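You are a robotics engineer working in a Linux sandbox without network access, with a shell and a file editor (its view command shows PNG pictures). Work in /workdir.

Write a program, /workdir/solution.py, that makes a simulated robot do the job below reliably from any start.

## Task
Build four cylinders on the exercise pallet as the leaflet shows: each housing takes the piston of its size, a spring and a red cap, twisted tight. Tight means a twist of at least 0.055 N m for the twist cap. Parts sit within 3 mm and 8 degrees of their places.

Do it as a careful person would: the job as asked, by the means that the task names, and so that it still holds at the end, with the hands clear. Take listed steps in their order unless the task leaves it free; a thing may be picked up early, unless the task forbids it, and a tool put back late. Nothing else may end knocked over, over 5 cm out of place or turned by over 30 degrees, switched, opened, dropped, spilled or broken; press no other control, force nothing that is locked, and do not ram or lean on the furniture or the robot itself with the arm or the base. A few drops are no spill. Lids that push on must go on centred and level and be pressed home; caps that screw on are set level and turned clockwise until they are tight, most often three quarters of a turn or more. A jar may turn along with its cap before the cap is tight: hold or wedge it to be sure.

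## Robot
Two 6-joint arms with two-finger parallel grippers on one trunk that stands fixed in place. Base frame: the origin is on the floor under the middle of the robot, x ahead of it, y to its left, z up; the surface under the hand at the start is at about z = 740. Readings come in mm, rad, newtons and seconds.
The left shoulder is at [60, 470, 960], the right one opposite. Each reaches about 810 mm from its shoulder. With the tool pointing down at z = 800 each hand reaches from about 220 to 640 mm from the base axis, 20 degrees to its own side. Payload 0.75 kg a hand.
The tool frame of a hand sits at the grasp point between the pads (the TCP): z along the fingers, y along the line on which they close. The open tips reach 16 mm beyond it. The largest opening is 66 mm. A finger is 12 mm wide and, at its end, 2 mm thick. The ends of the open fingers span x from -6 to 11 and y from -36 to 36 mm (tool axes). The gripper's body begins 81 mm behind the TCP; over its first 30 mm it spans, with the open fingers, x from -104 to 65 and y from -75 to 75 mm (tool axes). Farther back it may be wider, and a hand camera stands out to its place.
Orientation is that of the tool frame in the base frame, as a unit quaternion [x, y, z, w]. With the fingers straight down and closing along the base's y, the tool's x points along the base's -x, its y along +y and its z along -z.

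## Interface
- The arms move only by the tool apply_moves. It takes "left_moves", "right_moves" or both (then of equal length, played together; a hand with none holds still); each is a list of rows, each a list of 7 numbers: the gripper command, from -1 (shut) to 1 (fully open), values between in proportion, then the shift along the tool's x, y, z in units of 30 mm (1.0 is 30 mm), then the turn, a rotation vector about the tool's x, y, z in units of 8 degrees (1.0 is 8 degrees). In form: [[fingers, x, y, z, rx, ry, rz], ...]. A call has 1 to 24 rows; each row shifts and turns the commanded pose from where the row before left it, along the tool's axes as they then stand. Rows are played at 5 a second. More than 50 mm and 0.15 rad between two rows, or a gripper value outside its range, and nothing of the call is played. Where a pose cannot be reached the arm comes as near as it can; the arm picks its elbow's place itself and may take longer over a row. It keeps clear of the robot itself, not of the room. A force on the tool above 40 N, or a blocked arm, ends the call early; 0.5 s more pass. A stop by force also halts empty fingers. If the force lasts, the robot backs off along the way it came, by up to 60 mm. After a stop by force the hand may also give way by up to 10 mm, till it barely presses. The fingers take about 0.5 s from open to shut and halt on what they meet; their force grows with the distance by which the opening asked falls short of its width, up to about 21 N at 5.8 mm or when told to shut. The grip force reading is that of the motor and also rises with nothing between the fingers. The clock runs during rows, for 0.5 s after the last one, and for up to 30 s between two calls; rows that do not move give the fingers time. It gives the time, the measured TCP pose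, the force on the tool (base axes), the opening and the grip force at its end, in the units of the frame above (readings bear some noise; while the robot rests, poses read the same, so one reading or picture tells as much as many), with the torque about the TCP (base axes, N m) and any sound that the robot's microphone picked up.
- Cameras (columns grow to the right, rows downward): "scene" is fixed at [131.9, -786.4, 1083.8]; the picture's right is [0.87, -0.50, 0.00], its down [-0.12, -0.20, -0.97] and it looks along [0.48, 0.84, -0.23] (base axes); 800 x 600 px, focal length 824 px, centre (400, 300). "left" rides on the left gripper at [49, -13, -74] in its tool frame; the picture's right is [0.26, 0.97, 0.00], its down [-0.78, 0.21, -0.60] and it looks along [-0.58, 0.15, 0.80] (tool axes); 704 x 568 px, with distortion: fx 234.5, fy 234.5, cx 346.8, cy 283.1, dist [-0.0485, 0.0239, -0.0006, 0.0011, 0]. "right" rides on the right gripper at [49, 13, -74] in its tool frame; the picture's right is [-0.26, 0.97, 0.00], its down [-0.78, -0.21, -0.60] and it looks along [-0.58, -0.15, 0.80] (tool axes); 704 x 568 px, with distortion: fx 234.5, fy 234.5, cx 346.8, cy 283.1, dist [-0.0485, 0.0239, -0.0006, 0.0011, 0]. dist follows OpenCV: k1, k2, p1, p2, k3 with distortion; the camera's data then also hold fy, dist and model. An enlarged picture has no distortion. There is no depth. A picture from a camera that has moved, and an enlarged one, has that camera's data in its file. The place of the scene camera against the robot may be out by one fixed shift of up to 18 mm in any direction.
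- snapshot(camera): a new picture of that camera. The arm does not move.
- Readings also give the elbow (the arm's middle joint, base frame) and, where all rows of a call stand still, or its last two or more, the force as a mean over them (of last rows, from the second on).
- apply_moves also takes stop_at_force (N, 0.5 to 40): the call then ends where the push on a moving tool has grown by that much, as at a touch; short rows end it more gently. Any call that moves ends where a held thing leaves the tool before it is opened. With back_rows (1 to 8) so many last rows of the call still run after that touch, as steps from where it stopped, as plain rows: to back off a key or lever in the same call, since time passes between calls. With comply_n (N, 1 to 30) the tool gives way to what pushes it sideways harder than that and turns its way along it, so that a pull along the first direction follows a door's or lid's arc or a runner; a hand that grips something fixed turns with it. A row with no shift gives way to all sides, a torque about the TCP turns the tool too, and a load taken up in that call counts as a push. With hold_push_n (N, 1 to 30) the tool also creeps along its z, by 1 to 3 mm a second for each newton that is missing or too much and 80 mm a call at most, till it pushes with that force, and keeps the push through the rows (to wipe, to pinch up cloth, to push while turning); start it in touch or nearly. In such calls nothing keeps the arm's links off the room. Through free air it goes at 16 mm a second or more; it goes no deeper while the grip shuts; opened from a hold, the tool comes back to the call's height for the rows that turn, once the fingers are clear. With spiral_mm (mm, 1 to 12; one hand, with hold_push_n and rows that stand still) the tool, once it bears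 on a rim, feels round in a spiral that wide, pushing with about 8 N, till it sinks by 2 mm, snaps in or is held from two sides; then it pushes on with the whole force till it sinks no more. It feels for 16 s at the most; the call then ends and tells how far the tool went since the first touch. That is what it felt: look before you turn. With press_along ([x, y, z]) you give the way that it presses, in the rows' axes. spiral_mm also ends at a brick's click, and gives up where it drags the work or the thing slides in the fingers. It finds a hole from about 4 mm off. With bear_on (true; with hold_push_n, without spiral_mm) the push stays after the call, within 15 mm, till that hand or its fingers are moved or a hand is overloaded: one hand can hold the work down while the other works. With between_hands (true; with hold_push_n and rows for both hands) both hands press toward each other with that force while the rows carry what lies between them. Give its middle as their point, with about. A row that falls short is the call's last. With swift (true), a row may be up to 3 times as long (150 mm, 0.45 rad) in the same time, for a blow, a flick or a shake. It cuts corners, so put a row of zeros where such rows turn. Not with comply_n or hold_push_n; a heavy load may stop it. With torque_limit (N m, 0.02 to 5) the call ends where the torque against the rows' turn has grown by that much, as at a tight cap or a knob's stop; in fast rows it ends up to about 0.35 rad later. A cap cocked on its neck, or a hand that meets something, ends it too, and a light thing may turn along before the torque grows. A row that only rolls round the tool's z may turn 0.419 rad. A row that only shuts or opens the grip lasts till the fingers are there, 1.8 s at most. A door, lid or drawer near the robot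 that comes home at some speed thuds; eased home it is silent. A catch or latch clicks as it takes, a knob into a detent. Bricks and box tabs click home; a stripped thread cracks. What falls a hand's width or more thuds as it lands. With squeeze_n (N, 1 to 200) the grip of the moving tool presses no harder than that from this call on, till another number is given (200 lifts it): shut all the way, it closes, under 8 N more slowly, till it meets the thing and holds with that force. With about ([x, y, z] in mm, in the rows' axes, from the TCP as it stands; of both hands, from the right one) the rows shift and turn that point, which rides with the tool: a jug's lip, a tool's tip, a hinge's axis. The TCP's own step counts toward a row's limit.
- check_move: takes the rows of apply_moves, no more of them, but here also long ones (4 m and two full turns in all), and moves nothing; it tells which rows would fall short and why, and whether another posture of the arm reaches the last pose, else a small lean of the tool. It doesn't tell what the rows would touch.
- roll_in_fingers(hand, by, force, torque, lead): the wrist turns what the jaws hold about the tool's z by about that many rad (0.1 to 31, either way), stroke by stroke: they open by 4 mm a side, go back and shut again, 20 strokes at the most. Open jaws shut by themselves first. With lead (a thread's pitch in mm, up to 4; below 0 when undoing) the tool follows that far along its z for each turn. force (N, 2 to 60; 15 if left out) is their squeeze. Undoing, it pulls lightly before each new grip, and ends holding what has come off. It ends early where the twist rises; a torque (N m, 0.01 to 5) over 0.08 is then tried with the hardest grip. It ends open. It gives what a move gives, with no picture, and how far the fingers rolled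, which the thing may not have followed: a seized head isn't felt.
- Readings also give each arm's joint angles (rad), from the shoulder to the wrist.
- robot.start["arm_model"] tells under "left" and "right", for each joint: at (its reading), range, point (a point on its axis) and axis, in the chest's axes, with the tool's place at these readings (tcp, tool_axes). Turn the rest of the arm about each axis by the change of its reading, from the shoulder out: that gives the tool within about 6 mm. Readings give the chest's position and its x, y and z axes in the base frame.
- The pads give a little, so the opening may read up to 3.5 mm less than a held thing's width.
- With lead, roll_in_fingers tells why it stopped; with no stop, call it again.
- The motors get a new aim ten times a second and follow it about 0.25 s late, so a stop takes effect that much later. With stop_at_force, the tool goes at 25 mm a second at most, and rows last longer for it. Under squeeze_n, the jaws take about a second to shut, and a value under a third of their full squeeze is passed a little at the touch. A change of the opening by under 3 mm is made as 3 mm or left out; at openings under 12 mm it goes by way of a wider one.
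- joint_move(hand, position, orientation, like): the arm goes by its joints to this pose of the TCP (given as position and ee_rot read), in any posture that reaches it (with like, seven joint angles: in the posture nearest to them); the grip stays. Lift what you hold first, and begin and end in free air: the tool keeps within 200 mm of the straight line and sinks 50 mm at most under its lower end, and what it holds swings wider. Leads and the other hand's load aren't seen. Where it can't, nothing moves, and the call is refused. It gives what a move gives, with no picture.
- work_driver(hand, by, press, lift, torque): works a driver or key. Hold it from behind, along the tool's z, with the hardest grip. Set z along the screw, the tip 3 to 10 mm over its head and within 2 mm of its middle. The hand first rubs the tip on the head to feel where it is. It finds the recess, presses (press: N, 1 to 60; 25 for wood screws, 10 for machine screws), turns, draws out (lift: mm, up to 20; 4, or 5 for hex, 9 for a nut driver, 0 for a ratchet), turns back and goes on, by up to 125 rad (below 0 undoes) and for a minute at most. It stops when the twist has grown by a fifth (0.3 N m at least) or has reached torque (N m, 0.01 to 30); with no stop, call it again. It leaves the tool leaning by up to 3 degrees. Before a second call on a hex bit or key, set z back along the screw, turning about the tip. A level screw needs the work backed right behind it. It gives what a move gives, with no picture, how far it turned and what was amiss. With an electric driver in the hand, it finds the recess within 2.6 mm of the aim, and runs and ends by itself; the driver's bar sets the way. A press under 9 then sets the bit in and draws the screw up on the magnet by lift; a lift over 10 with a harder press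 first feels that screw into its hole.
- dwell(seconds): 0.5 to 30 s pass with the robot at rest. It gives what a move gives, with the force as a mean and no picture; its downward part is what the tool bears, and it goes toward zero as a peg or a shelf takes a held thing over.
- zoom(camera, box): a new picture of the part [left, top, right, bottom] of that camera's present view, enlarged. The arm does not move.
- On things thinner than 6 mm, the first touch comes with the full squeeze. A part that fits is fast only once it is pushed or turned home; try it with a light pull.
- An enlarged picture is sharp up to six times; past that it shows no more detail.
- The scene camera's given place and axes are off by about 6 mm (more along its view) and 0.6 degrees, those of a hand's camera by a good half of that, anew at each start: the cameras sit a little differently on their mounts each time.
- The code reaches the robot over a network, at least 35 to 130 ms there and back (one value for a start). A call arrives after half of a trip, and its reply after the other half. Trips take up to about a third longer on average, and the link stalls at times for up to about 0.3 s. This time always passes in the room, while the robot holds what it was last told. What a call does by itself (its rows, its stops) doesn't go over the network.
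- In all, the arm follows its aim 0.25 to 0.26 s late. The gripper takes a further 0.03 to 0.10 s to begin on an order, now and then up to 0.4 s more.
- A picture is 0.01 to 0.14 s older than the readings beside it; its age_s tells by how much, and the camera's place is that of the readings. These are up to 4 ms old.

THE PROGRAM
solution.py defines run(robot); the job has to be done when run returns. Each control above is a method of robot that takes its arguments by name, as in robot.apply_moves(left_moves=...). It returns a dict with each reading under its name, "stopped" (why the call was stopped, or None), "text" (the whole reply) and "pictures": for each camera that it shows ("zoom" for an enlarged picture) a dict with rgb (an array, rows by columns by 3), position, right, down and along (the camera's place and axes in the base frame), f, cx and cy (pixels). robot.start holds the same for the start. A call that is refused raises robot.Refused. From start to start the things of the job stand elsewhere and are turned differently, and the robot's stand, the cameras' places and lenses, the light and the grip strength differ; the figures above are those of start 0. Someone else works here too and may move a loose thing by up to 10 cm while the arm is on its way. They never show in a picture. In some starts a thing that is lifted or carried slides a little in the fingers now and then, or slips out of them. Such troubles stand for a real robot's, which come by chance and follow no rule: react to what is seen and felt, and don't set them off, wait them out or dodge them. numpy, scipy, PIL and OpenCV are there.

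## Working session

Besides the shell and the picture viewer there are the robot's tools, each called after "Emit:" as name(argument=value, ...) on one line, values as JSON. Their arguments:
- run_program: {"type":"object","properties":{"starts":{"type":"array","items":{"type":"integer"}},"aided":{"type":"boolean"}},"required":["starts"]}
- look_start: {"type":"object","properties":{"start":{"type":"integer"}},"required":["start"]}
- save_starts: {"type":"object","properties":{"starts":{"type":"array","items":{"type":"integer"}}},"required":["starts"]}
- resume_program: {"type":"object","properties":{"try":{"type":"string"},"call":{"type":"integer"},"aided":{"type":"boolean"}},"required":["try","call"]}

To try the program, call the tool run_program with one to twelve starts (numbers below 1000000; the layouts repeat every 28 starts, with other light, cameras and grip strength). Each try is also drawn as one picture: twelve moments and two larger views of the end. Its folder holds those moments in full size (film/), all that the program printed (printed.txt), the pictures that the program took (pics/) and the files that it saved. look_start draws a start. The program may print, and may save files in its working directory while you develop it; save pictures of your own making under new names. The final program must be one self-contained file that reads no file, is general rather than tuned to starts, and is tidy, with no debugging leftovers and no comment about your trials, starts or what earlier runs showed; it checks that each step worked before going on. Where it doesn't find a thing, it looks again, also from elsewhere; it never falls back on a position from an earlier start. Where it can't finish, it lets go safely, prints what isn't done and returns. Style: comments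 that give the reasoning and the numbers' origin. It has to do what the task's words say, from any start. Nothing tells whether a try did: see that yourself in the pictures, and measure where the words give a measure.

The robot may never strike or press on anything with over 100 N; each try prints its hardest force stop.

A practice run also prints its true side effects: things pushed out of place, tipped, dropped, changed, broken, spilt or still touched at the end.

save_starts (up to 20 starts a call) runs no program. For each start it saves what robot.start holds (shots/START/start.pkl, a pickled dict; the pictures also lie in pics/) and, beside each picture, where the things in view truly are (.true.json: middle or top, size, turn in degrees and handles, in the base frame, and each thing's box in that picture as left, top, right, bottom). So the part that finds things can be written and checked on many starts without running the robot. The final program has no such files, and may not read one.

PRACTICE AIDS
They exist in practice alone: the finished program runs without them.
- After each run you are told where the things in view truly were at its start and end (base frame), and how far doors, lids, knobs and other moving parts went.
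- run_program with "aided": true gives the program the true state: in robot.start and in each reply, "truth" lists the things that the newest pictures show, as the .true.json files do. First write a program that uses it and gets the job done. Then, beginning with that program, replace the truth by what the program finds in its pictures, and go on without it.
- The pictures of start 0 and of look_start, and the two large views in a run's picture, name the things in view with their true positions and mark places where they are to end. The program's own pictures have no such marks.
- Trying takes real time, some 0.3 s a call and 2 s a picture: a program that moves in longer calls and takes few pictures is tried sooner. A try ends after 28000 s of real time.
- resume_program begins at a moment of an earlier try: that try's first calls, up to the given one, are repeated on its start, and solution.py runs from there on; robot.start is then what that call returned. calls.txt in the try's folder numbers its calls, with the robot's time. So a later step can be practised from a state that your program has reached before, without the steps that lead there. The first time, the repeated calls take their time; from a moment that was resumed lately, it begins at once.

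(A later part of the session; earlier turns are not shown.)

```bash
cd /workdir; cat src/i_job.py
```

```text
from h_planning import *  # DEV
# ---------------------------------------------------------------- the job

SLIGHTLY = ((0, 1), (9, 6))  # the tilts tried on a part whose pose is roughly known
OVERHEAD = 757.0  # the height at which parts are sought from above: the middle of one on a board


class Job:
    def __init__(self, robot):
        self.arms = [Arm(robot, side) for side in ("left", "right")]
        self.arm = self.arms[0]  # the one at work; the other waits at home
        self.room = Room()
        self.blanks = []  # (kind, point) of spots that turned out to be something else
        self.last_seen = {}  # where a part of each kind was before it went missing
        self.tight = []

    # ------------------------------------------------------------ getting about

    def travel(self, arm, H):
        """Take the hand to H over everything that is known or may be in the way."""
        if arm is not self.arm:
            self.travel(self.arm, self.arm.home)
            self.arm = arm
        P = hand_points(round(arm.opening if arm.held is None else arm.held.kind.width))
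        if arm.held:
            P = np.r_[P, apply(arm.held.pose, arm.held.kind.skin)]
        ends = [apply(T, P) for T in (arm.hand, H)]
        need = min(15, *map(self.room.clearance, ends)) - 1

        def clear(Q):
            # A part not yet seen may stand up to 785 high, so the hand climbs away from both ends.
            least = min(800, *(E[:, 2].min() + 0.4 * norm(Q[0, :2] - E[0, :2]) for E in ends))
            return Q[:, 2].min() > least - 3 and self.room.clearance(Q) > need

        for lift in (0, 0.05, 0.1, 0.15, 0.22, 0.3):
            path = arm.arc(arm.joints(H), lift)
            if all(clear(apply(arm.hand_at(q), P)) for q in path):
                break
        note("  travel", arm.side, H[:3, 3], "lift", lift, "rows", len(path), "q", arm.joints(H))  # DEV
        arm.follow(path)

    def recover(self):
        """After a mishap: keep what the fingers still hold, and get clear."""
        arm = self.arm
        if arm.held and not self.holds(arm):
            self.last_seen[arm.held.kind] = arm.hand[:3, 3]
            arm.held = None
        if arm.held is None:
            arm.fingers(max(arm.opening, arm.width + 12))
        if arm.hand[2, 3] < 860:
            arm.rise(30)

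    @staticmethod
    def holds(arm):
        """The pads give by up to 3.5 mm."""
        return -4.5 < arm.width - arm.held.kind.width < 1.5

    # ------------------------------------------------------------ finding

    def missing(self):
        """The kinds of which some are still to be built in."""
        return {kind for pocket, kinds in LEAFLET.items() for kind in kinds[len(self.room.built[pocket]):]}

    def scan(self, point, wanted, least):
        """Look down on the table round a point and bring the list of loose parts
        up to date. Spots count from the score least. Gives the wanted parts seen."""
        point, room = np.array([*point[:2], OVERHEAD]), self.room
        arm = self.arms[int(point[1] < room.pallet[1, 3])]
        if abs(point[1] - room.pallet[1, 3]) < 80 and point[0] < room.pallet[0, 3]:
            arm = self.arm
        H = viewpoint(arm, point)
        if H is None:
            return []
        self.travel(arm, H)
        view = arm.look()
        ground, found = Ground(view, point, 120), []
        show(view, [], "scan")  # DEV

        def shows_at(part):
            return view.eye + (part.middle - view.eye) * (OVERHEAD - view.eye[2]) / (part.middle[2] - view.eye[2])

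        for kind in [kind for kind in KINDS if kind in self.missing()]:
            spots = ground.spots(kind)
            old = [part for part in room.loose if part.kind is kind and ground.shows(shows_at(part), kind.spot + 10)]
            for part in old:
                here = any(norm(p - shows_at(part)) < 10 for _, p in spots)
                if not here or (kind is wanted and norm(part.middle - point) < 40):
                    room.loose.remove(part)  # gone, or about to be taken and so measured anew
            for score, p in spots:
                view.covers = [(part.kind.bulk, part.pose) for part in room.parts]
                known = any(part.kind is kind and norm(p - shows_at(part)) < 10 for part in room.loose)
                before = [part for part in old if norm(p - shows_at(part)) < 10]
                blank = any(k is kind and norm(p - q) < 8 for k, q in self.blanks)
                if known or not view.shows(p[None])[0]:
                    continue
                # Many things look like a spring from afar, so unwanted ones count only where they may be in the way.
                worth = score > least if kind is wanted else score > 0.6 and (kind is not SPRING or norm(p - point) < 60)
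                if before or (worth and not blank and room.fixtures(p[None]) > 4):
                    part = self.recognise(arm, kind, p)
                    if part:
                        part.failed = before[0].failed if before else []
                        room.loose.append(part)
                        found.append(part)
                    else:
                        self.blanks.append((kind, p))
        return [part for part in found if part.kind is wanted]

    def recognise(self, arm, kind, p):
        """The part that makes a spot at p, if an enlarged picture bears it out."""
        view = arm.look(p, 58)
        view.covers += self.room.covers()
        score, T = sight(view, kind, pose(p=p - kind.middle), 10, kind.tilts, 7)
        part = Part(kind, T)
        note("  recognise", kind.name, score, part.middle, "tilt", angle(T[:3, 2], UP) / DEG, "low", part.lowest, "tint", tinted(view, kind, T))  # DEV
        show(view, [(kind.shape, T)], "rec")  # DEV
        if score < kind.clear or tinted(view, kind, T) < 0.6 or not TABLE - 12 < part.lowest < BOARD + 20:
            return None
        view.covers.append((kind.bulk, T))
        part.gaps = Ground(view, np.array([*part.middle[:2], BOARD]), 45).gaps()
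        return settled(part)

    def seek(self, kind):
        """A loose part of this kind, just seen from straight above."""
        room = self.room
        for part in room.loose:
            if part.kind is kind and part.lowest > PLATE - 10:  # it has just missed its place
                return part
        side = -1 if kind in (SPRING, CAP) else 1  # where its board is
        grid = [(x, side * y) for y in (220, 370, -220, -370, 500, -500) for x in (-50, 110)]
        grid += [(-170, y) for y in (0, 180, -180, 360, -360)] + [(140, 0)]
        for least in (0.6, 0.3):
            places = [apply(room.pallet, [x, y, 0]) for x, y in grid]
            if kind in self.last_seen:  # it has been moved by 100 mm at the most, or has rolled
                near = [self.last_seen[kind] + [x, y, 0] for x, y in ((0, 0), (-80, 0), (0, 70), (0, -70), (70, 0))]
                places = near + sorted(places, key=lambda p: norm(p - near[0]))
            while True:
                known = sorted((part for part in room.loose if part.kind is kind), key=self.order)
                if not known and not places:
                    break
                point = known[0].middle if known else places.pop(0)
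                for part in self.scan(point, kind, least):
                    if norm(part.middle[:2] - point[:2]) < 40:
                        self.last_seen.pop(kind, None)
                        return part
                if known:
                    note("  GONE", kind.name, point)  # DEV
                    room.loose = [part for part in room.loose if part is not known[0]]
                    places = [point + [x, y, 0] for x, y in ((-80, 0), (0, 70), (0, -70), (70, 0))] + places
            self.blanks = []
        raise Unfinished(f"no {kind.name} was found")

    def order(self, part):
        """Parts that gave no trouble come first, and of them the one just set down or else the nearest."""
        return len(part.failed), norm(part.middle - apply(self.room.pallet, [*STAGES[0], 0]))

    def watch(self, arm, part, reach):
        """Measure a loose part from close by."""
        view = arm.look(part.middle, part.kind.shape.radius + reach + 14)
        view.covers += self.room.covers([part])
        score, T = sight(view, part.kind, part.pose, reach, SLIGHTLY, reach / 2)
        note("  watch", part.kind.name, score, "moved", apply(T, part.kind.middle) - part.middle, "tilt", angle(T[:3, 2], UP) / DEG, "low", Part(part.kind, T).lowest)  # DEV
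        show(view, [(part.kind.shape, T)], "watch")  # DEV
        if score < part.kind.clear - 0.1:
            self.room.loose.remove(part)
            self.last_seen[part.kind] = part.middle
            raise Mishap(f"the {part.kind.name} is not where it was")
        part.pose = T
        settled(part)

    def measure_held(self, arm):
        """Measure how the part sits in the fingers. It can only slide, or swing about the line
        between them; as it mostly has done neither, another pose must fit clearly better."""
        part, kind = arm.held, arm.held.kind
        view = arm.look(arm.load.middle, kind.shape.radius + 24)
        view.covers += self.room.covers()
        prior = arm.load.pose  # DEV
        score, T = view.find(kind.shape, [arm.load.pose], 2.5, 0.4)
        if score < kind.clear:
            for a in range(-60, 61, 20):
                other, S = sight(view, kind, turned(arm.load.pose, rot(arm.hand[:3, 1] * a * DEG), arm.hand[:3, 3]), 8, SLIGHTLY, 4)
                X = inv(arm.hand) @ S
                if other > max(score + 0.05, kind.clear) and abs(apply(X, kind.middle)[1]) < 1.5:
                    score, T = other, S
        X = inv(arm.hand) @ T
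        note("  held", score, "slid", X[:3, 3] - part.pose[:3, 3], "swung", angle(X[:3, 2], part.pose[:3, 2]) / DEG, "pitch", angle(X[:3, 2], -UP) / DEG, "w", arm.width, "y", apply(X, UP * kind.grip)[1])  # DEV
        show(view, [(part.kind.shape, T)], "held", (prior, arm.hand))  # DEV
        if score < kind.clear / 2 or not self.holds(arm):
            raise Mishap(f"the {kind.name} is not in the fingers as it was")
        if score > kind.clear - 0.05:
            part.pose = X

    # ------------------------------------------------------------ taking and setting down

    def take(self, part, pocket):
        kind = part.kind
        for _ in range(3):
            grasp = plan(self.room, self.arms, part, pocket)
            if grasp is None:
                part.failed.append(np.eye(4))
                raise Mishap(f"no way to grasp the {kind.name}")
            arm, H, way = grasp.arm, grasp.hand, grasp.way
            note(" grasp", arm.side, "cost", grasp.cost, "lean", np.arccos(-H[2, 2]) / DEG, "pitch", angle(-H[:3, 2], part.pose[:3, 2]) / DEG, "way", way, "open", grasp.opening)  # DEV
            part.failed.append(H)
            arm.opening = grasp.opening
            self.travel(arm, shifted(H, -40 * way))
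            middle, axis = part.middle, part.pose[:3, 2]
            self.watch(arm, part, 16)
            if angle(axis, part.pose[:3, 2]) < 9 * DEG:
                break
            part.failed.pop()
        H = turned(shifted(H, part.middle - middle), swing(axis, part.pose[:3, 2]), part.middle)
        offset, height = H[:3, 3] - part.middle, 1.2 if kind is CAP or abs(axis[2]) < 0.5 else 2.0
        for _ in range(3):
            arm.home_in(pose(H[:3, :3], part.middle + offset), way, (2.0, 2.0, height))
            self.watch(arm, part, 5)
            miss = arm.hand[:3, 3] - part.middle - offset
            if norm(miss[:2]) < 2.8 and abs(miss[2]) < height + 0.5:
                break
        else:
            raise Mishap(f"the hand did not get to the {kind.name}")
        arm.fingers(0, kind.squeeze)
        note("  shut", "miss", miss, "w", arm.width)  # DEV
        X = inv(arm.hand) @ part.pose
        X[1, 3] -= apply(X, kind.middle)[1]  # the fingers have centred it
        if kind is SPRING and X[2, 2] > 0:  # its top is the end toward the hand
            X = X @ pose(about_y(np.pi), 2 * kind.middle)
        arm.held = Part(kind, X)
        self.room.loose.remove(part)
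        if not self.holds(arm):
            arm.held, arm.opening = None, grasp.opening
            self.room.loose.append(part)
            raise Mishap(f"the fingers did not close on the {kind.name}")
        arm.rise(32)

    def release(self, arm):
        """Open the fingers and lift them off. Gives the part, where it was let go."""
        part = arm.load
        arm.held = None
        arm.fingers(part.kind.width + 14, part.kind.squeeze)
        arm.rise(28)
        return part

    def set_down(self, arm, pocket):
        H = way_down(self.room, self.arms, arm, pocket)
        if H is None:
            raise Unfinished(f"there is no place to set the {arm.held.kind.name} down")
        self.travel(arm, shifted(H, 25 * UP))
        self.measure_held(arm)

        arm.glide(shifted(arm.hand, UP * (TABLE + 7 - arm.load.lowest)), 4)
        lag = arm.lag
        while arm.load.lowest > TABLE + 0.6 and arm.lag < lag + 2:
            arm.shift(-UP * np.clip(arm.load.lowest - TABLE, 1, 2.5))
        note("  set down", arm.load.lowest - TABLE, "tilt", angle(arm.load.pose[:3, 2], UP) / DEG)  # DEV
        self.room.loose.append(self.release(arm))

    # ------------------------------------------------------------ building

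    def see_housing(self, arm, pocket, other):
        """The foot of the pocket's housing, as a picture from here has it: its 0.7 mm of play
        and the arm's remaining error, about as much, then cancel. The part other may hide some of it."""
        floor = self.room.floor(pocket)
        if not self.room.built[pocket]:
            return floor
        housing = self.room.built[pocket][0]
        view = arm.look(floor + 18 * UP, 40)
        view.covers += [(other.kind.bulk, other.pose)] + self.room.covers([housing])
        guesses = view.at_depths([pose(p=floor)], housing.kind.middle, (-2, 0, 2))
        score, T = view.find(housing.kind.shape, guesses, 3, 0.5, freedom=3)
        note("    housing", score, T[:3, 3] - floor, "n", len(view.last[0]))  # DEV
        show(view, [(housing.kind.shape, T)], "housing", housing.pose)  # DEV
        housing.pose = T if score > 0.45 and norm(T[:3, 3] - floor) < 3.5 else pose(p=floor)
        return housing.pose[:3, 3]

    def insert(self, arm, pocket, az):
        """Bring the held part in short of its place with its outer edge low. That edge
        dips in, and as the part moves on, the far wall centres it. True if it is in."""
        kind, floor = arm.held.kind, self.room.floor(pocket)
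        way, bearing = arm.slant(floor), arm.bearing(floor)
        axes = about_z(bearing)  # outward, sideways, up
        drop = kind.hull[0][0] * np.sin(kind.dip)  # of the outer edge below the foot's middle
        entry = axes @ [-2.8, -0.4, kind.mouth + drop + 1.6]
        if kind is SPRING:  # it comes in upright, and passes over the rod first
            entry = axes @ [-0.5, -0.2, kind.mouth + 5]
        self.travel(arm, carrying(arm.held.pose, floor + entry - 22 * way, az, kind.dip, bearing))
        self.measure_held(arm)
        floor = self.see_housing(arm, pocket, arm.load)
        H = carrying(arm.held.pose, floor + entry, az, kind.dip, bearing)
        if not reaches_along(arm, H, way):
            return False  # the part has swung in the fingers
        arm.home_in(H, way, (0.9 if kind is SPRING else 1.4, 0.9, 1.2), arm.held.pose[:3, 3])

        def foot():
            return (arm.load.pose[:3, 3] - floor) @ axes

        # Each step goes only onward, so that no joint has to cross its band.
        goal, lag = max(kind.mouth - kind.sink - 2, kind.seat + drop), arm.lag
        for _ in range(14):
            (x, y, z), push = foot(), arm.lag - lag
            note("    lower", foot(), "push", push)  # DEV
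            resting = push > 1.3
            if z < goal + 0.4 or (resting and x > 1.0) or push > 4:
                break
            down = 0.3 if resting else np.clip(z - goal, 1, 2)
            out = 1.5 - x if resting else -x if z < kind.mouth + drop - 0.5 else 0
            arm.shift(axes @ [np.clip(out, 0.15 * down, 1.5), np.clip(-y, 0, 0.7), -down])
        self.measure_held(arm)
        note("  down", foot(), "sunk", kind.mouth - foot()[2], "tilt", arm.load.pose[:2, 2] @ axes[:2, :2] / DEG)  # DEV
        return kind.mouth - foot()[2] > kind.sink and norm(foot()[:2]) < 3

    def seated(self, arm, pocket, kind):
        """The part in its place, if the picture shows it there."""
        room = self.room
        home = Part(kind, pose(p=room.floor(pocket) + UP * kind.seat))
        seat = pose(p=self.see_housing(arm, pocket, home) + UP * kind.seat)
        view = arm.look(home.middle, 40)
        view.covers += room.covers()
        if kind.seat in (0, CAP.seat):
            score, T = sight(view, kind, seat, 5, ((0, 1), (6, 6)), 2)
        else:
            score, T = view.find(kind.shape, [seat @ pose(about_z(k * np.pi / 6)) for k in range(12 if kind is SPRING else 1)], 2, 0.3, freedom=2)
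        off = T[:3, 3] - seat[:3, 3]
        note(" seated?", kind.name, score, off, "tilt", angle(T[:3, 2], UP) / DEG, "n", len(view.outline(kind.shape, T)[0]))  # DEV
        show(view, [(kind.shape, T)], "seated", seat)  # DEV
        if kind in (SPRING, BLUE, BRASS) or (score > 0.4 and norm(off[:2]) < 3 and abs(off[2]) < 2 and angle(T[:3, 2], UP) < 2.5 * DEG):
            return home
        self.room.loose.append(Part(kind, T))
        return None

    def fill(self, pocket, kind):
        misses = 0
        for _ in range(16):
            try:
                if self.arm.held is None:
                    self.take(self.seek(kind), pocket)
                arm = self.arm
                route = way_in(self.room, arm, kind, arm.held.pose, pocket)
                if route is None or misses >= 4:
                    self.set_down(arm, pocket)
                    misses = 0
                elif self.insert(arm, pocket, route[1]):
                    self.release(arm)
                    part = self.seated(arm, pocket, kind)
                    if part:
                        return self.room.built[pocket].append(part)
                else:
                    misses += 1
                    arm.rise(25)
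            except Mishap as mishap:
                note("MISHAP", mishap)  # DEV
                self.recover()
        raise Unfinished(f"the {kind.name} would not go into the {pocket} pocket")

    def work(self):
        if self.room.pallet is None:
            self.room.pallet = calibrate(self.arms[::-1])
        for step, pocket in itertools.product(range(4), LEAFLET):
            if len(self.room.built[pocket]) == step:
                self.checkpoint(f"{step} {pocket}")  # DEV
                self.fill(pocket, LEAFLET[pocket][step])
        self.checkpoint("tighten")  # DEV
        self.travel(self.arm, self.arm.home)


def settled(part):
    """What stands on a flat surface is quite upright; a few degrees are the fit's error."""
    axis = part.pose[:3, 2]
    if abs(axis[2]) > np.cos(5 * DEG):
        part.pose = turned(part.pose, swing(axis, UP * np.sign(axis[2])), part.middle)
    return part
```

```bash
cd /workdir; cat src/d_arm.py
```

```text
from c_parts import *  # DEV
# ---------------------------------------------------------------- the arms
# Lengths as robot.start["arm_model"] gives them. All six joints are counted
# here alike for both arms: three about z, three about y.

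SHOULDER = {"left": np.array([60.0, 470, 960]), "right": np.array([60.0, -470, 960])}
UPPER, FORE, WRIST = np.array([59.55, 0, 300]), 300.0, 199.7
TIP = pose(p=(2.5, 0, 16))  # the hand's frame in the tool's
# The joints' ranges, less the ends where the elbow or the wrist is straight.
LOW = np.array([-3.0, -1.75, 0.48, -3.0, 0.25, -3.0])
HIGH = np.array([3.0, 1.18, 3.0, 3.0, 2.15, 3.0])
# A joint moves only once its aim leads it by its band of friction (rad), and
# bears a load by leading further (N m per rad). Both are from the readings.
BAND = np.array([2.0, 17, 10.5, 3.5, 3.5, 3.5]) / 1000
STIFFNESS = np.array([67.0, 235, 270, 15, 122, 10])


def about_y(a):
    return np.array([[np.cos(a), 0, np.sin(a)], [0, 1, 0], [-np.sin(a), 0, np.cos(a)]])


def about_z(a):
    return np.array([[np.cos(a), -np.sin(a), 0], [np.sin(a), np.cos(a), 0], [0, 0, 1]])


def forward(side, q):
    A = about_z(q[0]) @ about_y(q[1])
    B = A @ about_y(q[2])
    R = B @ about_z(q[3]) @ about_y(q[4]) @ about_z(q[5])
    return pose(R, SHOULDER[side] + A @ UPPER + B[:, 2] * FORE + R[:, 2] * WRIST)


def inverse(side, T):
    """The joints for a pose of the tool; out of reach, the elbow is straight."""
    w = T[:3, 3] - T[:3, 2] * WRIST - SHOULDER[side]
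    upper, kink = norm(UPPER), np.arctan2(UPPER[0], UPPER[2])
    bend = np.arccos(np.clip((w @ w - upper ** 2 - FORE ** 2) / (2 * upper * FORE), -1, 1))
    az = np.arctan2(w[1], w[0])
    lift = np.arctan2(np.hypot(*w[:2]), w[2]) - np.arctan2(FORE * np.sin(bend), upper + FORE * np.cos(bend))
    M = (about_z(az) @ about_y(lift + bend)).T @ T[:3, :3]
    return np.array([az, lift - kink, bend + kink, np.arctan2(M[1, 2], M[0, 2]),
                     np.arccos(np.clip(M[2, 2], -1, 1)), np.arctan2(M[2, 1], -M[2, 0])])


def leaning(az, lean, roll=0.0):
    """Axes of a hand that points down, leaning toward az, its camera below."""
    return about_z(az) @ about_y(np.pi - lean) @ about_z(roll)


def camera_of(picture):
    axes = np.c_[picture["right"], picture["down"], picture["along"]]
    return pose(Rotation.from_matrix(axes).as_matrix(), picture["position"])


class Mishap(Exception):
    """Something went wrong that another try may mend."""


class Arm:
    def __init__(self, robot, side):
        self.robot, self.side = robot, side
        self.errors = np.zeros(12)  # joint offsets, turn of the camera, shift of the shoulder
        self.read(robot.start)
        self.lens = {k: v for k, v in robot.start["pictures"][side].items() if k != "rgb"}
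        self.size = np.array(robot.start["pictures"][side]["rgb"].shape[1::-1], float)
        self.given_mount = inv(self.hand) @ camera_of(self.lens)
        self.aim, self.opening = forward(side, self.q), 66.0
        self.sag = np.array([0, -0.012, 0, 0, -0.002, 0])  # the middle of each band, learnt as it goes
        self.way = np.zeros(6)  # the way each joint last moved
        self.home = pose(leaning(0, 0), [330, 0.7 * SHOULDER[side][1], 900])
        self.table = np.full(3, 128.0)  # the table's colour in its camera
        self.held = None  # the part in the fingers, its pose in the hand's frame

    def read(self, reply):
        """The joints are worked out from the tool's pose, which reads finer than they do."""
        R = Rotation.from_quat(reply[self.side + "_ee_rot"]).as_matrix()
        self.q = inverse(self.side, pose(R, reply[self.side + "_position"]))
        self.width = reply[self.side + "_width"]
        self.reply = reply

    def hand_at(self, q, errors=None):
        e = self.errors if errors is None else errors
        return shifted(forward(self.side, q + e[:6]), e[9:]) @ TIP

    def mount(self, errors=None):
        return pose(rot((self.errors if errors is None else errors)[6:9])) @ self.given_mount

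    @property
    def hand(self):
        return self.hand_at(self.q)

    @property
    def load(self):
        """The held part, in the base frame."""
        return Part(self.held.kind, self.hand @ self.held.pose)

    def joints(self, H):
        return inverse(self.side, shifted(H @ inv(TIP), -self.errors[9:])) - self.errors[:6]

    def reaches(self, H):
        q = self.joints(H)
        return (q > LOW).all() and (q < HIGH).all()

    def bearing(self, p):
        """The azimuth of a point, seen from the shoulder."""
        return np.arctan2(p[1] - SHOULDER[self.side][1], p[0] - SHOULDER[self.side][0])

    def slant(self, p, outward=0.6):
        """A way down to p, per mm of height, on which waist, shoulder and elbow
        all keep moving, so that none rests somewhere within its band."""
        return outward * (level(self.bearing(p)) + level(self.bearing(p) + np.pi / 2) / 3) - UP

    def play(self, aims, **options):
        """Send the tool's commanded pose through these poses, a row to each."""
        rows = []
        for T in aims:
            d, a = apart(self.aim, T)
            n = int(max(d / 48, a / 0.14)) + 1  # a row's limits are 50 mm and 0.15 rad
            for P in [between(self.aim, T, (k + 1) / n) for k in range(n)]:
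                step = inv(self.aim) @ P
                row = self.opening / 33 - 1, *step[:3, 3] / 30, *rotvec(step[:3, :3]) / (8 * DEG)
                rows.append([float(x) for x in row])
                self.aim = P
        for k in range(0, len(rows), 24):
            self.read(self.robot.apply_moves(**{self.side + "_moves": rows[k:k + 24]}, **options))
            if self.reply["stopped"]:  # the commanded pose is then the measured one
                self.aim, self.way = forward(self.side, self.q), np.zeros(6)
                raise Mishap(self.reply["stopped"])

    def follow(self, path):
        """Lead the joints along a path of readings."""
        aims, last = [], self.q
        for q in path:
            moving = abs(q - last) > 0.0009
            self.way = np.where(moving, np.sign(q - last), self.way)
            last = np.where(moving, q, last)
            aims.append(forward(self.side, q + self.sag + self.way * BAND))
        self.play(aims + aims[-1:])
        if abs(path[-1] - self.q).max() > 0.035: note("LAG", self.side, (path[-1] - self.q) * 1e3, self.q)  # DEV
        self.sag += 0.15 * np.clip(path[-1] - self.q, -0.02, 0.02)

    def arc(self, q, lift=0.0):
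        """Joints on the way to q, easing in and out at 5 rows a second. The
        shoulder rises by lift (rad) first, and comes down last."""
        d, a = apart(self.hand, self.hand_at(q))
        n = int(max(d / 30, a / 0.09, abs(q - self.q).max() / 0.12) + 25 * lift) + 2
        t = np.linspace(0, 1, n + 1)[1:, None]
        along = (1 - np.cos(np.pi * t)) / 2
        if lift:
            along = (1 - np.cos(np.pi * np.clip(1.25 * t - 0.125, 0, 1))) / 2
        return list(self.q + (q - self.q) * along - lift * np.sin(np.pi * t) * np.eye(6)[1])

    def line(self, A, B, step):
        """Joints on the straight way from A to B, step mm apart."""
        d, a = apart(A, B)
        n = int(max(d / step, a / 0.06)) + 1
        return [self.joints(between(A, B, (k + 1) / n)) for k in range(n)]

    def glide(self, H, step=6.0):
        self.follow(self.line(self.hand, H, step))

    def rise(self, height):
        self.glide(shifted(self.hand, UP * height), 5)

    @property
    def lag(self):
        """How far the hand is above its command. Each mm that it grows at a touch is about 0.7 N."""
        return self.hand[2, 3] - self.aim[2, 3]

    def shift(self, d, step=3.0):
        """Shift the command alone: the wrist's aims then pick up no noise."""
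        n = int(norm(d) / step) + 1
        self.play([shifted(self.aim, np.multiply(d, (k + 1) / n)) for k in range(n)])

    def home_in(self, H, way, bounds, point=(0, 0, 0)):
        """Bring a point of the hand down the way to where H has it. A small correcting step would leave
        some joints stuck and jerk others, so after a miss it backs off and comes
        down again with its command corrected. True once it is within bounds (outward, sideways, up)."""
        def missing():
            return apply(self.hand, point) - apply(H, point)

        if missing()[2] > 10:
            self.glide(shifted(H, -10 * way))
        for _ in range(7):
            # A good part of each miss is chance, so it is corrected by two thirds.
            end = shifted(self.aim, -missing() * (1 if missing()[2] > 6 else 0.67))
            aims = [shifted(end, -way * h) for h in (14, 10, 6.5, 3.5, 1.2, 0)]
            if missing()[2] > 6:
                aims = aims[2:]
            else:  # each joint's aim has to cross its band before the joint turns back
                now = inverse(self.side, self.aim)
                back = inverse(self.side, aims[0]) - now
                slack = np.clip(4 * back, -2 * BAND, 2 * BAND) - [0, 0.004, 0, 0, 0, 0]
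                aims = [forward(self.side, now + slack + back * t) for t in (0.3, 0.7, 1)] + aims
            self.play(aims)
            miss = missing() @ about_z(self.bearing(H[:3, 3]))
            note("    home", miss)  # DEV
            if (abs(miss) < bounds).all():
                return True
        return False

    def bearing_down(self, H, force, onward=None):
        """The aim at which the hand stands at H and presses straight down with
        this force, its joints on the point of moving toward the pose onward."""
        q = self.joints(H)
        lever = np.array([H[2, 3] - self.hand_at(q + 1e-4 * e)[2, 3] for e in np.eye(6)]) * 10  # in m
        way = 0 if onward is None else np.clip((self.joints(onward) - q) / 0.002, -1, 1)
        return forward(self.side, q + self.sag + way * np.minimum(BAND, 0.008) + force * lever / STIFFNESS)

    def fingers(self, opening, squeeze=200):
        self.opening = min(opening, 66.0)
        self.play([self.aim] * 3, squeeze_n=squeeze)

    def look(self, point=None, half=None):
        """A picture; given a point, enlarged to half mm on each side of it."""
        if point is None:
            picture = self.robot.snapshot(camera=self.side)["pictures"][self.side]
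        else:
            L = self.lens
            d = apply(inv(self.hand @ self.mount()), point)
            across = unit(np.cross([0, 1, 0], d))
            rim = [d + s * half * v for v in (across, unit(np.cross(d, across))) for s in (1, -1)]
            K = np.array([[L["f"], 0, L["cx"]], [0, L["fy"], L["cy"]], [0, 0, 1]])
            uv = cv2.projectPoints(np.array(rim), np.zeros(3), np.zeros(3), K, np.array(L["dist"]))[0][:, 0]
            box = self.size * np.clip((np.ptp(uv, axis=0) / self.size).max(), 1 / 6, 0.99)  # sharp up to six times
            corner = np.clip((uv.min(0) + uv.max(0) - box) / 2, 0, self.size - box - 0.01)
            picture = self.robot.zoom(camera=self.side, box=[float(x) for x in (*corner, *corner + box)])["pictures"]["zoom"]
        view = View(picture, self.hand @ self.mount(), self.table)
        view.covers = [(Fingers(self.width), self.hand)]
        return view
```

```bash
cd /workdir; cat src/b_vision.py
```

```text
from a_base import *  # DEV
# ---------------------------------------------------------------- shapes
# A shape tells which of its edges a camera sees: points, tangents, and for
# each the direction in which the picture gets brighter (zero if unknown).


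def ring(r, z, bright=0, centre=(0, 0), step=1.5):
    n = max(12, int(2 * np.pi * r / step))
    a = np.arange(n) * 2 * np.pi / n
    out = np.c_[np.cos(a), np.sin(a), np.zeros(n)]
    return np.c_[r * out + [*centre, z], np.cross(UP, out), bright * out]


def stroke(a, b, bright=(0, 0, 0), step=1.5):
    a, b = np.asarray(a, float), np.asarray(b, float)
    n = max(2, int(norm(b - a) / step))
    t = (np.arange(n)[:, None] + 0.5) / n
    return np.c_[a + t * (b - a), np.tile([*unit(b - a), *bright], (n, 1))]


class Turned:
    """A part of revolution, z up from its foot. Blocks are (r0, r1, z0, z1),
    rims (r, z, +1 if brighter outside), walls (r, z0, z1)."""
    freedom = 5

    def __init__(self, colour, blocks, rims, walls, step):
        self.colour, self.walls, self.step = colour, walls, step
        self.rims = np.concatenate([ring(*r, step=step) for r in rims])
        self.radius = max(b[1] for b in blocks)
        self.height = max(b[3] for b in blocks)
        solid = np.zeros((300, 240), np.uint8)  # 0.1 mm cells, z from -2
        for r0, r1, z0, z1 in blocks:
            solid[round(z0 * 10) + 20:round(z1 * 10) + 21, round(r0 * 10):round(r1 * 10) + 1] = 1
        self.solid = cv2.erode(solid, np.ones((5, 5), np.uint8))

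    def hides(self, P, eye):
        d = unit(eye - P)
        mid = (([0, 0, self.height / 2] - P) * d).sum(1)
        reach = np.hypot(self.radius, self.height / 2)
        hidden = norm(P + d * np.maximum(mid, 0)[:, None] - [0, 0, self.height / 2], axis=1) < reach
        t = np.maximum(mid[hidden, None] + np.arange(-reach, reach, 0.7), 0.5)
        X = P[hidden, None] + d[hidden, None] * t[..., None]
        i = np.clip(X[..., 2] * 10 + 20.5, 0, 299).astype(int)
        j = np.minimum(np.hypot(X[..., 0], X[..., 1]) * 10 + 0.5, 239).astype(int)
        hidden[hidden] = self.solid[i, j].any(1)
        return hidden

    def edges(self, eye):
        E = [self.rims]
        for (r, z0, z1), s in itertools.product(self.walls, (1, -1)):
            a = np.arctan2(eye[1], eye[0]) + s * np.arccos(min(1, r / np.hypot(*eye[:2])))
            E.append(stroke(r * level(a) + z0 * UP, r * level(a) + z1 * UP, step=self.step))
        E = np.concatenate(E)
        return E[~self.hides(E[:, :3], eye)]


class Convex:
    """A convex solid that may stand in the line of sight."""

    def __init__(self, corners):
        self.corners = np.array(corners, float)
        self.faces = np.unique(ConvexHull(self.corners).equations.round(6), axis=0)

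    def hides(self, P, eye):
        a = P @ self.faces[:, :3].T + self.faces[:, 3]
        b = self.faces[:, :3] @ eye + self.faces[:, 3]
        t = a / np.where(a == b, 1e-9, a - b)
        enter = np.where(a > 0, t, 0).max(1)
        leave = np.where(b > 0, t, 1).min(1)
        return (enter < leave) & ~((a > 0) & (b > 0)).any(1)


def finger_corners(side, width, length):
    """The hand's frame has the tool's axes and its origin midway between the
    fingertips. A fingertip is 10 x 1.5 mm; the slopes of its four faces were
    measured in the hand cameras' pictures."""
    return [[x, side * (width / 2 + y), -d] for d in (0, length)
            for x in (-5.05 - 0.343 * d, 5.05 + 0.193 * d)
            for y in (0.14 + 0.093 * d, 1.68 + 0.463 * d)]


class Fingers:
    freedom, colour = 3, None

    def __init__(self, width):
        self.width = width
        self.solids = []
        for s in (1, -1):
            self.solids.append(Convex(finger_corners(s, width, 60)))
            self.solids.append(Convex([[x, s * (width / 2 + y), z] for x, z in
                                       ((-22, -46), (14, -46), (-32, -62), (25, -58), (-32, -100), (25, -100))
                                       for y in (7, 28)]))

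    def hides(self, P, eye):
        return np.any([c.hides(P, eye) for c in self.solids], 0)

    def edges(self, eye):
        E = []
        for s in (1, -1):
            C = np.array(finger_corners(s, self.width, 25))
            ray = C - eye
            side = np.cross(ray.mean(0), [0, 1, 0])
            flat = np.c_[ray[:, 1], ray @ unit(side)] / (ray @ unit(ray.mean(0)))[:, None]
            hull = ConvexHull(flat).vertices
            for i, j in zip(hull, np.roll(hull, 1)):
                if min(i, j) < 4:  # corners 4 to 7 are only where the model ends
                    out = unit(np.cross(ray[i], ray[j]))
                    E.append(stroke(C[i], C[j], out * np.sign(out @ (C[i] - C.mean(0))), 0.8))
        return np.concatenate(E)


class Coil:
    """The spring: black wire, so both of its outlines are dark inside."""
    freedom, colour = 6, None
    radius, height, wire = 7.0, 17.45, 0.45

    def __init__(self):
        turn = np.linspace(0, 5.47, 164)
        z = np.interp(turn, [0, 0.72, 4.75, 5.47], [0.45, 1.03, 16.42, 17.0])  # its ends are wound close
        self.line = np.c_[6.55 * np.cos(2 * np.pi * turn), 6.55 * np.sin(2 * np.pi * turn), z]
        self.along = unit(np.gradient(self.line, axis=0))

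    def hides(self, P, eye):
        return np.zeros(len(P), bool)

    def edges(self, eye):
        out = unit(np.cross(self.along, self.line - eye))
        return np.concatenate([np.c_[self.line + s * self.wire * out, self.along, s * out] for s in (1, -1)])


# ---------------------------------------------------------------- pictures


def colours(rgb, table, s=1.0):
    """Which pixels have which colour. Each is taken relative to the bare table,
    which cancels the camera's cast; the bounds lie in the gaps between the
    clusters that the things form in log(red/green) and log(blue/green).
    A strictness s below 1 lets in highlights and reflections too."""
    red, green, blue = np.moveaxis(np.log((rgb + 6.0) / (table + 6.0)), -1, 0)
    a, b, light = (red - green) / s, (blue - green) / s, (red + green + blue) / 3
    return {"green": (a < -0.3) & (b < -0.1), "blue": b > 0.38, "red": a > 0.85,
            "yellow": (b < -0.6) & (a > 0.1), "brass": (b < -0.48) & (a > 0.1),
            "silver": (abs(a - 0.19 / s) < 0.12 / s ** 2) & (abs(b - 0.07 / s) < 0.13 / s ** 2) & (light > -0.6 / s),
            "table": (np.hypot(a, b) < 0.14) & (light > -0.9), "light": light}


class View:
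    """A picture, with its camera's pose (right, down, along as x, y, z) and the
    colour that this camera gives the table."""

    def __init__(self, picture, camera, table):
        self.rgb, self.camera, self.table = picture["rgb"], camera, table
        self.f = picture["f"]
        self.centre = np.array([picture["cx"], picture["cy"]]) - 0.5
        if np.any(picture.get("dist", 0)):
            K = np.array([[self.f, 0, self.centre[0]], [0, picture["fy"], self.centre[1]], [0, 0, 1]])
            flat = K.copy()
            flat[1, 1] = self.f
            self.rgb = cv2.undistort(self.rgb, K, np.array(picture["dist"]), None, flat)
        # The square root evens out the grain between dark and bright parts.
        self.root = np.sqrt(self.rgb.astype(np.float32) + 8)
        self.smooth = cv2.GaussianBlur(self.root, (0, 0), 0.8)
        self.covers = []  # (shape, pose) of things that may stand in the way
        self.maps = {}

    @property
    def eye(self):
        return self.camera[:3, 3]

    def pixel(self, P):
        d = (P - self.eye) @ self.camera[:3, :3]
        return self.centre + self.f * d[..., :2] / np.maximum(d[..., 2:], 1.0)

    def ray(self, uv):
        xy = (np.asarray(uv, float) - self.centre) / self.f
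        return np.concatenate([xy, np.ones_like(xy[..., :1])], -1) @ self.camera[:3, :3].T

    def depth(self, p):
        return (p - self.eye) @ self.camera[:3, 2]

    def sample(self, image, uv):
        uv = uv.astype(np.float32)
        return cv2.remap(image, uv[..., 0], uv[..., 1], cv2.INTER_LINEAR, borderMode=cv2.BORDER_REPLICATE)

    def shows(self, P):
        uv = self.pixel(P)
        seen = (uv > 3).all(1) & (uv < np.array(self.rgb.shape[1::-1]) - 4).all(1) & (self.depth(P) > 15)
        for shape, T in self.covers:
            if seen.any():
                back = inv(T)
                seen[seen] = ~shape.hides(apply(back, P[seen]), apply(back, self.eye))
        return seen

    def outline(self, shape, T, every=1):
        """The visible edges: points, pixels, normals and signs of contrast."""
        E = shape.edges(apply(inv(T), self.eye))[::every]
        P = apply(T, E[:, :3])
        seen = self.shows(P)
        E, P = E[seen], P[seen]
        uv = self.pixel(P)
        t = unit(self.pixel(P + 0.05 * E[:, 3:6] @ T[:3, :3].T) - uv)
        n = np.c_[-t[:, 1], t[:, 0]]
        sign = np.sign(((self.pixel(P + 0.05 * E[:, 6:] @ T[:3, :3].T) - uv) * n).sum(1))
        return P, uv, n, sign

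    def beside(self, colour):
        """1 within 3 pixels of this colour, else 0: only there can a part's edge be."""
        if colour not in self.maps:
            mask = np.ones(self.rgb.shape[:2], np.uint8)
            if colour:
                mask &= colours(self.smooth ** 2 - 8, self.table, 0.45)[colour]
            self.maps[colour] = cv2.dilate(cv2.medianBlur(mask, 3), np.ones((7, 7), np.uint8)).astype(np.float32)
        return self.maps[colour]

    def edge_maps(self, scale, pad, colour):
        """How well an edge fits at each pixel of the shrunk picture: 16
        directions of rising brightness, then 8 of any change of colour."""
        if (scale, pad, colour) not in self.maps:
            im = cv2.resize(self.root, None, fx=scale, fy=scale, interpolation=cv2.INTER_AREA)
            im = cv2.GaussianBlur(im, (0, 0), 0.6)
            gx, gy = (cv2.Sobel(im, cv2.CV_32F, *k, scale=0.125) for k in ((1, 0), (0, 1)))
            whole = (gx ** 2 + gy ** 2).mean(2) + 1e-6
            full = 255 * (cv2.resize(self.beside(colour), im.shape[1::-1], interpolation=cv2.INTER_AREA) > 0.3)
            maps = []
            for k in range(24):
                g = gx * np.cos(k * np.pi / 8) + gy * np.sin(k * np.pi / 8)
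                g = np.maximum(g.mean(2), 0) ** 2 if k < 16 else (g ** 2).mean(2)
                m = (full * g / (g + 0.04) * (g / whole) ** 3).astype(np.uint8)
                m = cv2.blur(cv2.dilate(m, np.ones((2, 2), np.uint8), anchor=(0, 0)), (2, 2))
                maps.append(np.pad(m, pad))
            self.maps[scale, pad, colour] = np.array(maps)
        return self.maps[scale, pad, colour]

    def search(self, shape, guesses, reach, grain, keep=6):
        """Slide each guessed pose over the picture by up to reach mm, in steps
        of about grain mm; the best (score, pose) pairs."""
        per_mm = self.f / max(self.depth(guesses[0][:3, 3]), 30)
        scale = min(1.0, round(1 / (grain * per_mm), 2))
        r = int(reach * per_mm * scale) + 1
        windows = sliding_window_view(self.edge_maps(scale, r + 1, shape.colour), (2 * r + 1,) * 2, (1, 2))
        found = []
        for T in guesses:
            P, uv, n, sign = self.outline(shape, T, 2)
            if len(P) < 15:
                continue
            way = np.round(np.arctan2(n[:, 1], n[:, 0]) / (np.pi / 8)).astype(int)
            way = np.where(sign == 0, 16 + way % 8, (way + 8 * (sign < 0)) % 16)
            u, v = np.round((uv + 0.5) * scale + 0.5).astype(int).T
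            score = windows[way, v, u].sum(0, dtype=np.uint32)
            dv, du = np.unravel_index(score.argmax(), score.shape)
            mid = P.mean(0)
            now, then = self.ray(self.pixel(mid)), self.ray(self.pixel(mid) + np.array([du - r, dv - r]) / scale)
            found.append((score.max() / 255 / (len(P) + 10), shifted(T, (then - now) * self.depth(mid))))
        return sorted(found, key=lambda f: -f[0])[:keep]

    def refine(self, shape, T, spans=(8, 5, 3, 2), freedom=None):
        """Pull the shape's edges onto the picture's, looking ever fewer pixels
        to each side. Gives the share of its edges that were found, and the pose."""
        free = freedom or shape.freedom
        score = 0.0
        for span in spans:
            P, uv, n, sign = self.outline(shape, T)
            if len(P) < 15:
                return 0.0, T
            o = np.arange(-1.5 * span - 1, 1.5 * span + 1.1, 0.5)
            line = uv[:, None] + n[:, None] * o[:, None]
            along = np.c_[n[:, 1], -n[:, 0]][:, None]
            profile = sum(self.sample(self.smooth, line + k * along) for k in (-1.5, 0, 1.5)) / 3
            step = profile[:, 2:] - profile[:, :-2]
            g = np.where(sign[:, None] == 0, np.sqrt((step ** 2).mean(2)), sign[:, None] * step.mean(2))
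            before, here, after = g[:, :-2], g[:, 1:-1], g[:, 2:]
            peak = np.maximum(here - 0.04, 0) ** 2 * (here > before) * (here >= after)
            strength = peak / (peak + 0.1 ** 2) * self.sample(self.beside(shape.colour), line[:, 2:-2])
            place = o[2:-2] + np.clip(0.25 * (before - after) / np.minimum(before - 2 * here + after, -1e-6), -0.25, 0.25)
            J = np.stack([((self.pixel(P + 0.01 * d) - uv) * n).sum(1) * 100 for d in np.eye(3)], 1)
            mid = P.mean(0)
            J = np.c_[J, np.cross(P - mid, J) @ T[:3, :3]][:, :free]
            if free == 5:  # a part of revolution must tip about a point of its axis
                mid = T[:3, 3] + T[:3, 2] * ((mid - T[:3, 3]) @ T[:3, 2])
                J[:, 3:] = (np.cross(P - mid, J[:, :3]) @ T[:3, :3])[:, :2]
            x, rows = np.zeros(free), np.arange(len(P))
            for _ in range(6):
                miss = place - (J @ x)[:, None]
                weight = strength * np.exp(-0.5 * (miss / (0.55 * span)) ** 2)
                best = weight.argmax(1)
                w, miss = weight[rows, best], miss[rows, best]
                x += np.linalg.solve((J.T * w) @ J + np.diag([0.05] * 3 + [10.0] * 3)[:free, :free], (J.T * w) @ miss)
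            x = np.r_[x, np.zeros(6 - free)]
            T = shifted(turned(T, rot(T[:3, :3] @ x[3:]), mid), x[:3])
            score = w.sum() / (len(w) + 10)
            self.last = P, uv, n, miss, w  # DEV
        return score, T

    def find(self, shape, guesses, reach, grain, keep=6, freedom=None):
        rough = [self.refine(shape, T, (10, 7, 4), freedom) for _, T in self.search(shape, guesses, reach, grain, keep)]
        fine = [self.refine(shape, T, (4, 3, 2), freedom) for _, T in sorted(rough, key=lambda f: -f[0])[:3]]
        return max(fine, key=lambda f: f[0], default=(0.0, guesses[0]))

    def at_depths(self, guesses, mid, steps):
        """The guesses moved along the line of sight by these many mm."""
        return [shifted(T, d * unit(apply(T, mid) - self.eye)) for T in guesses for d in steps]
```

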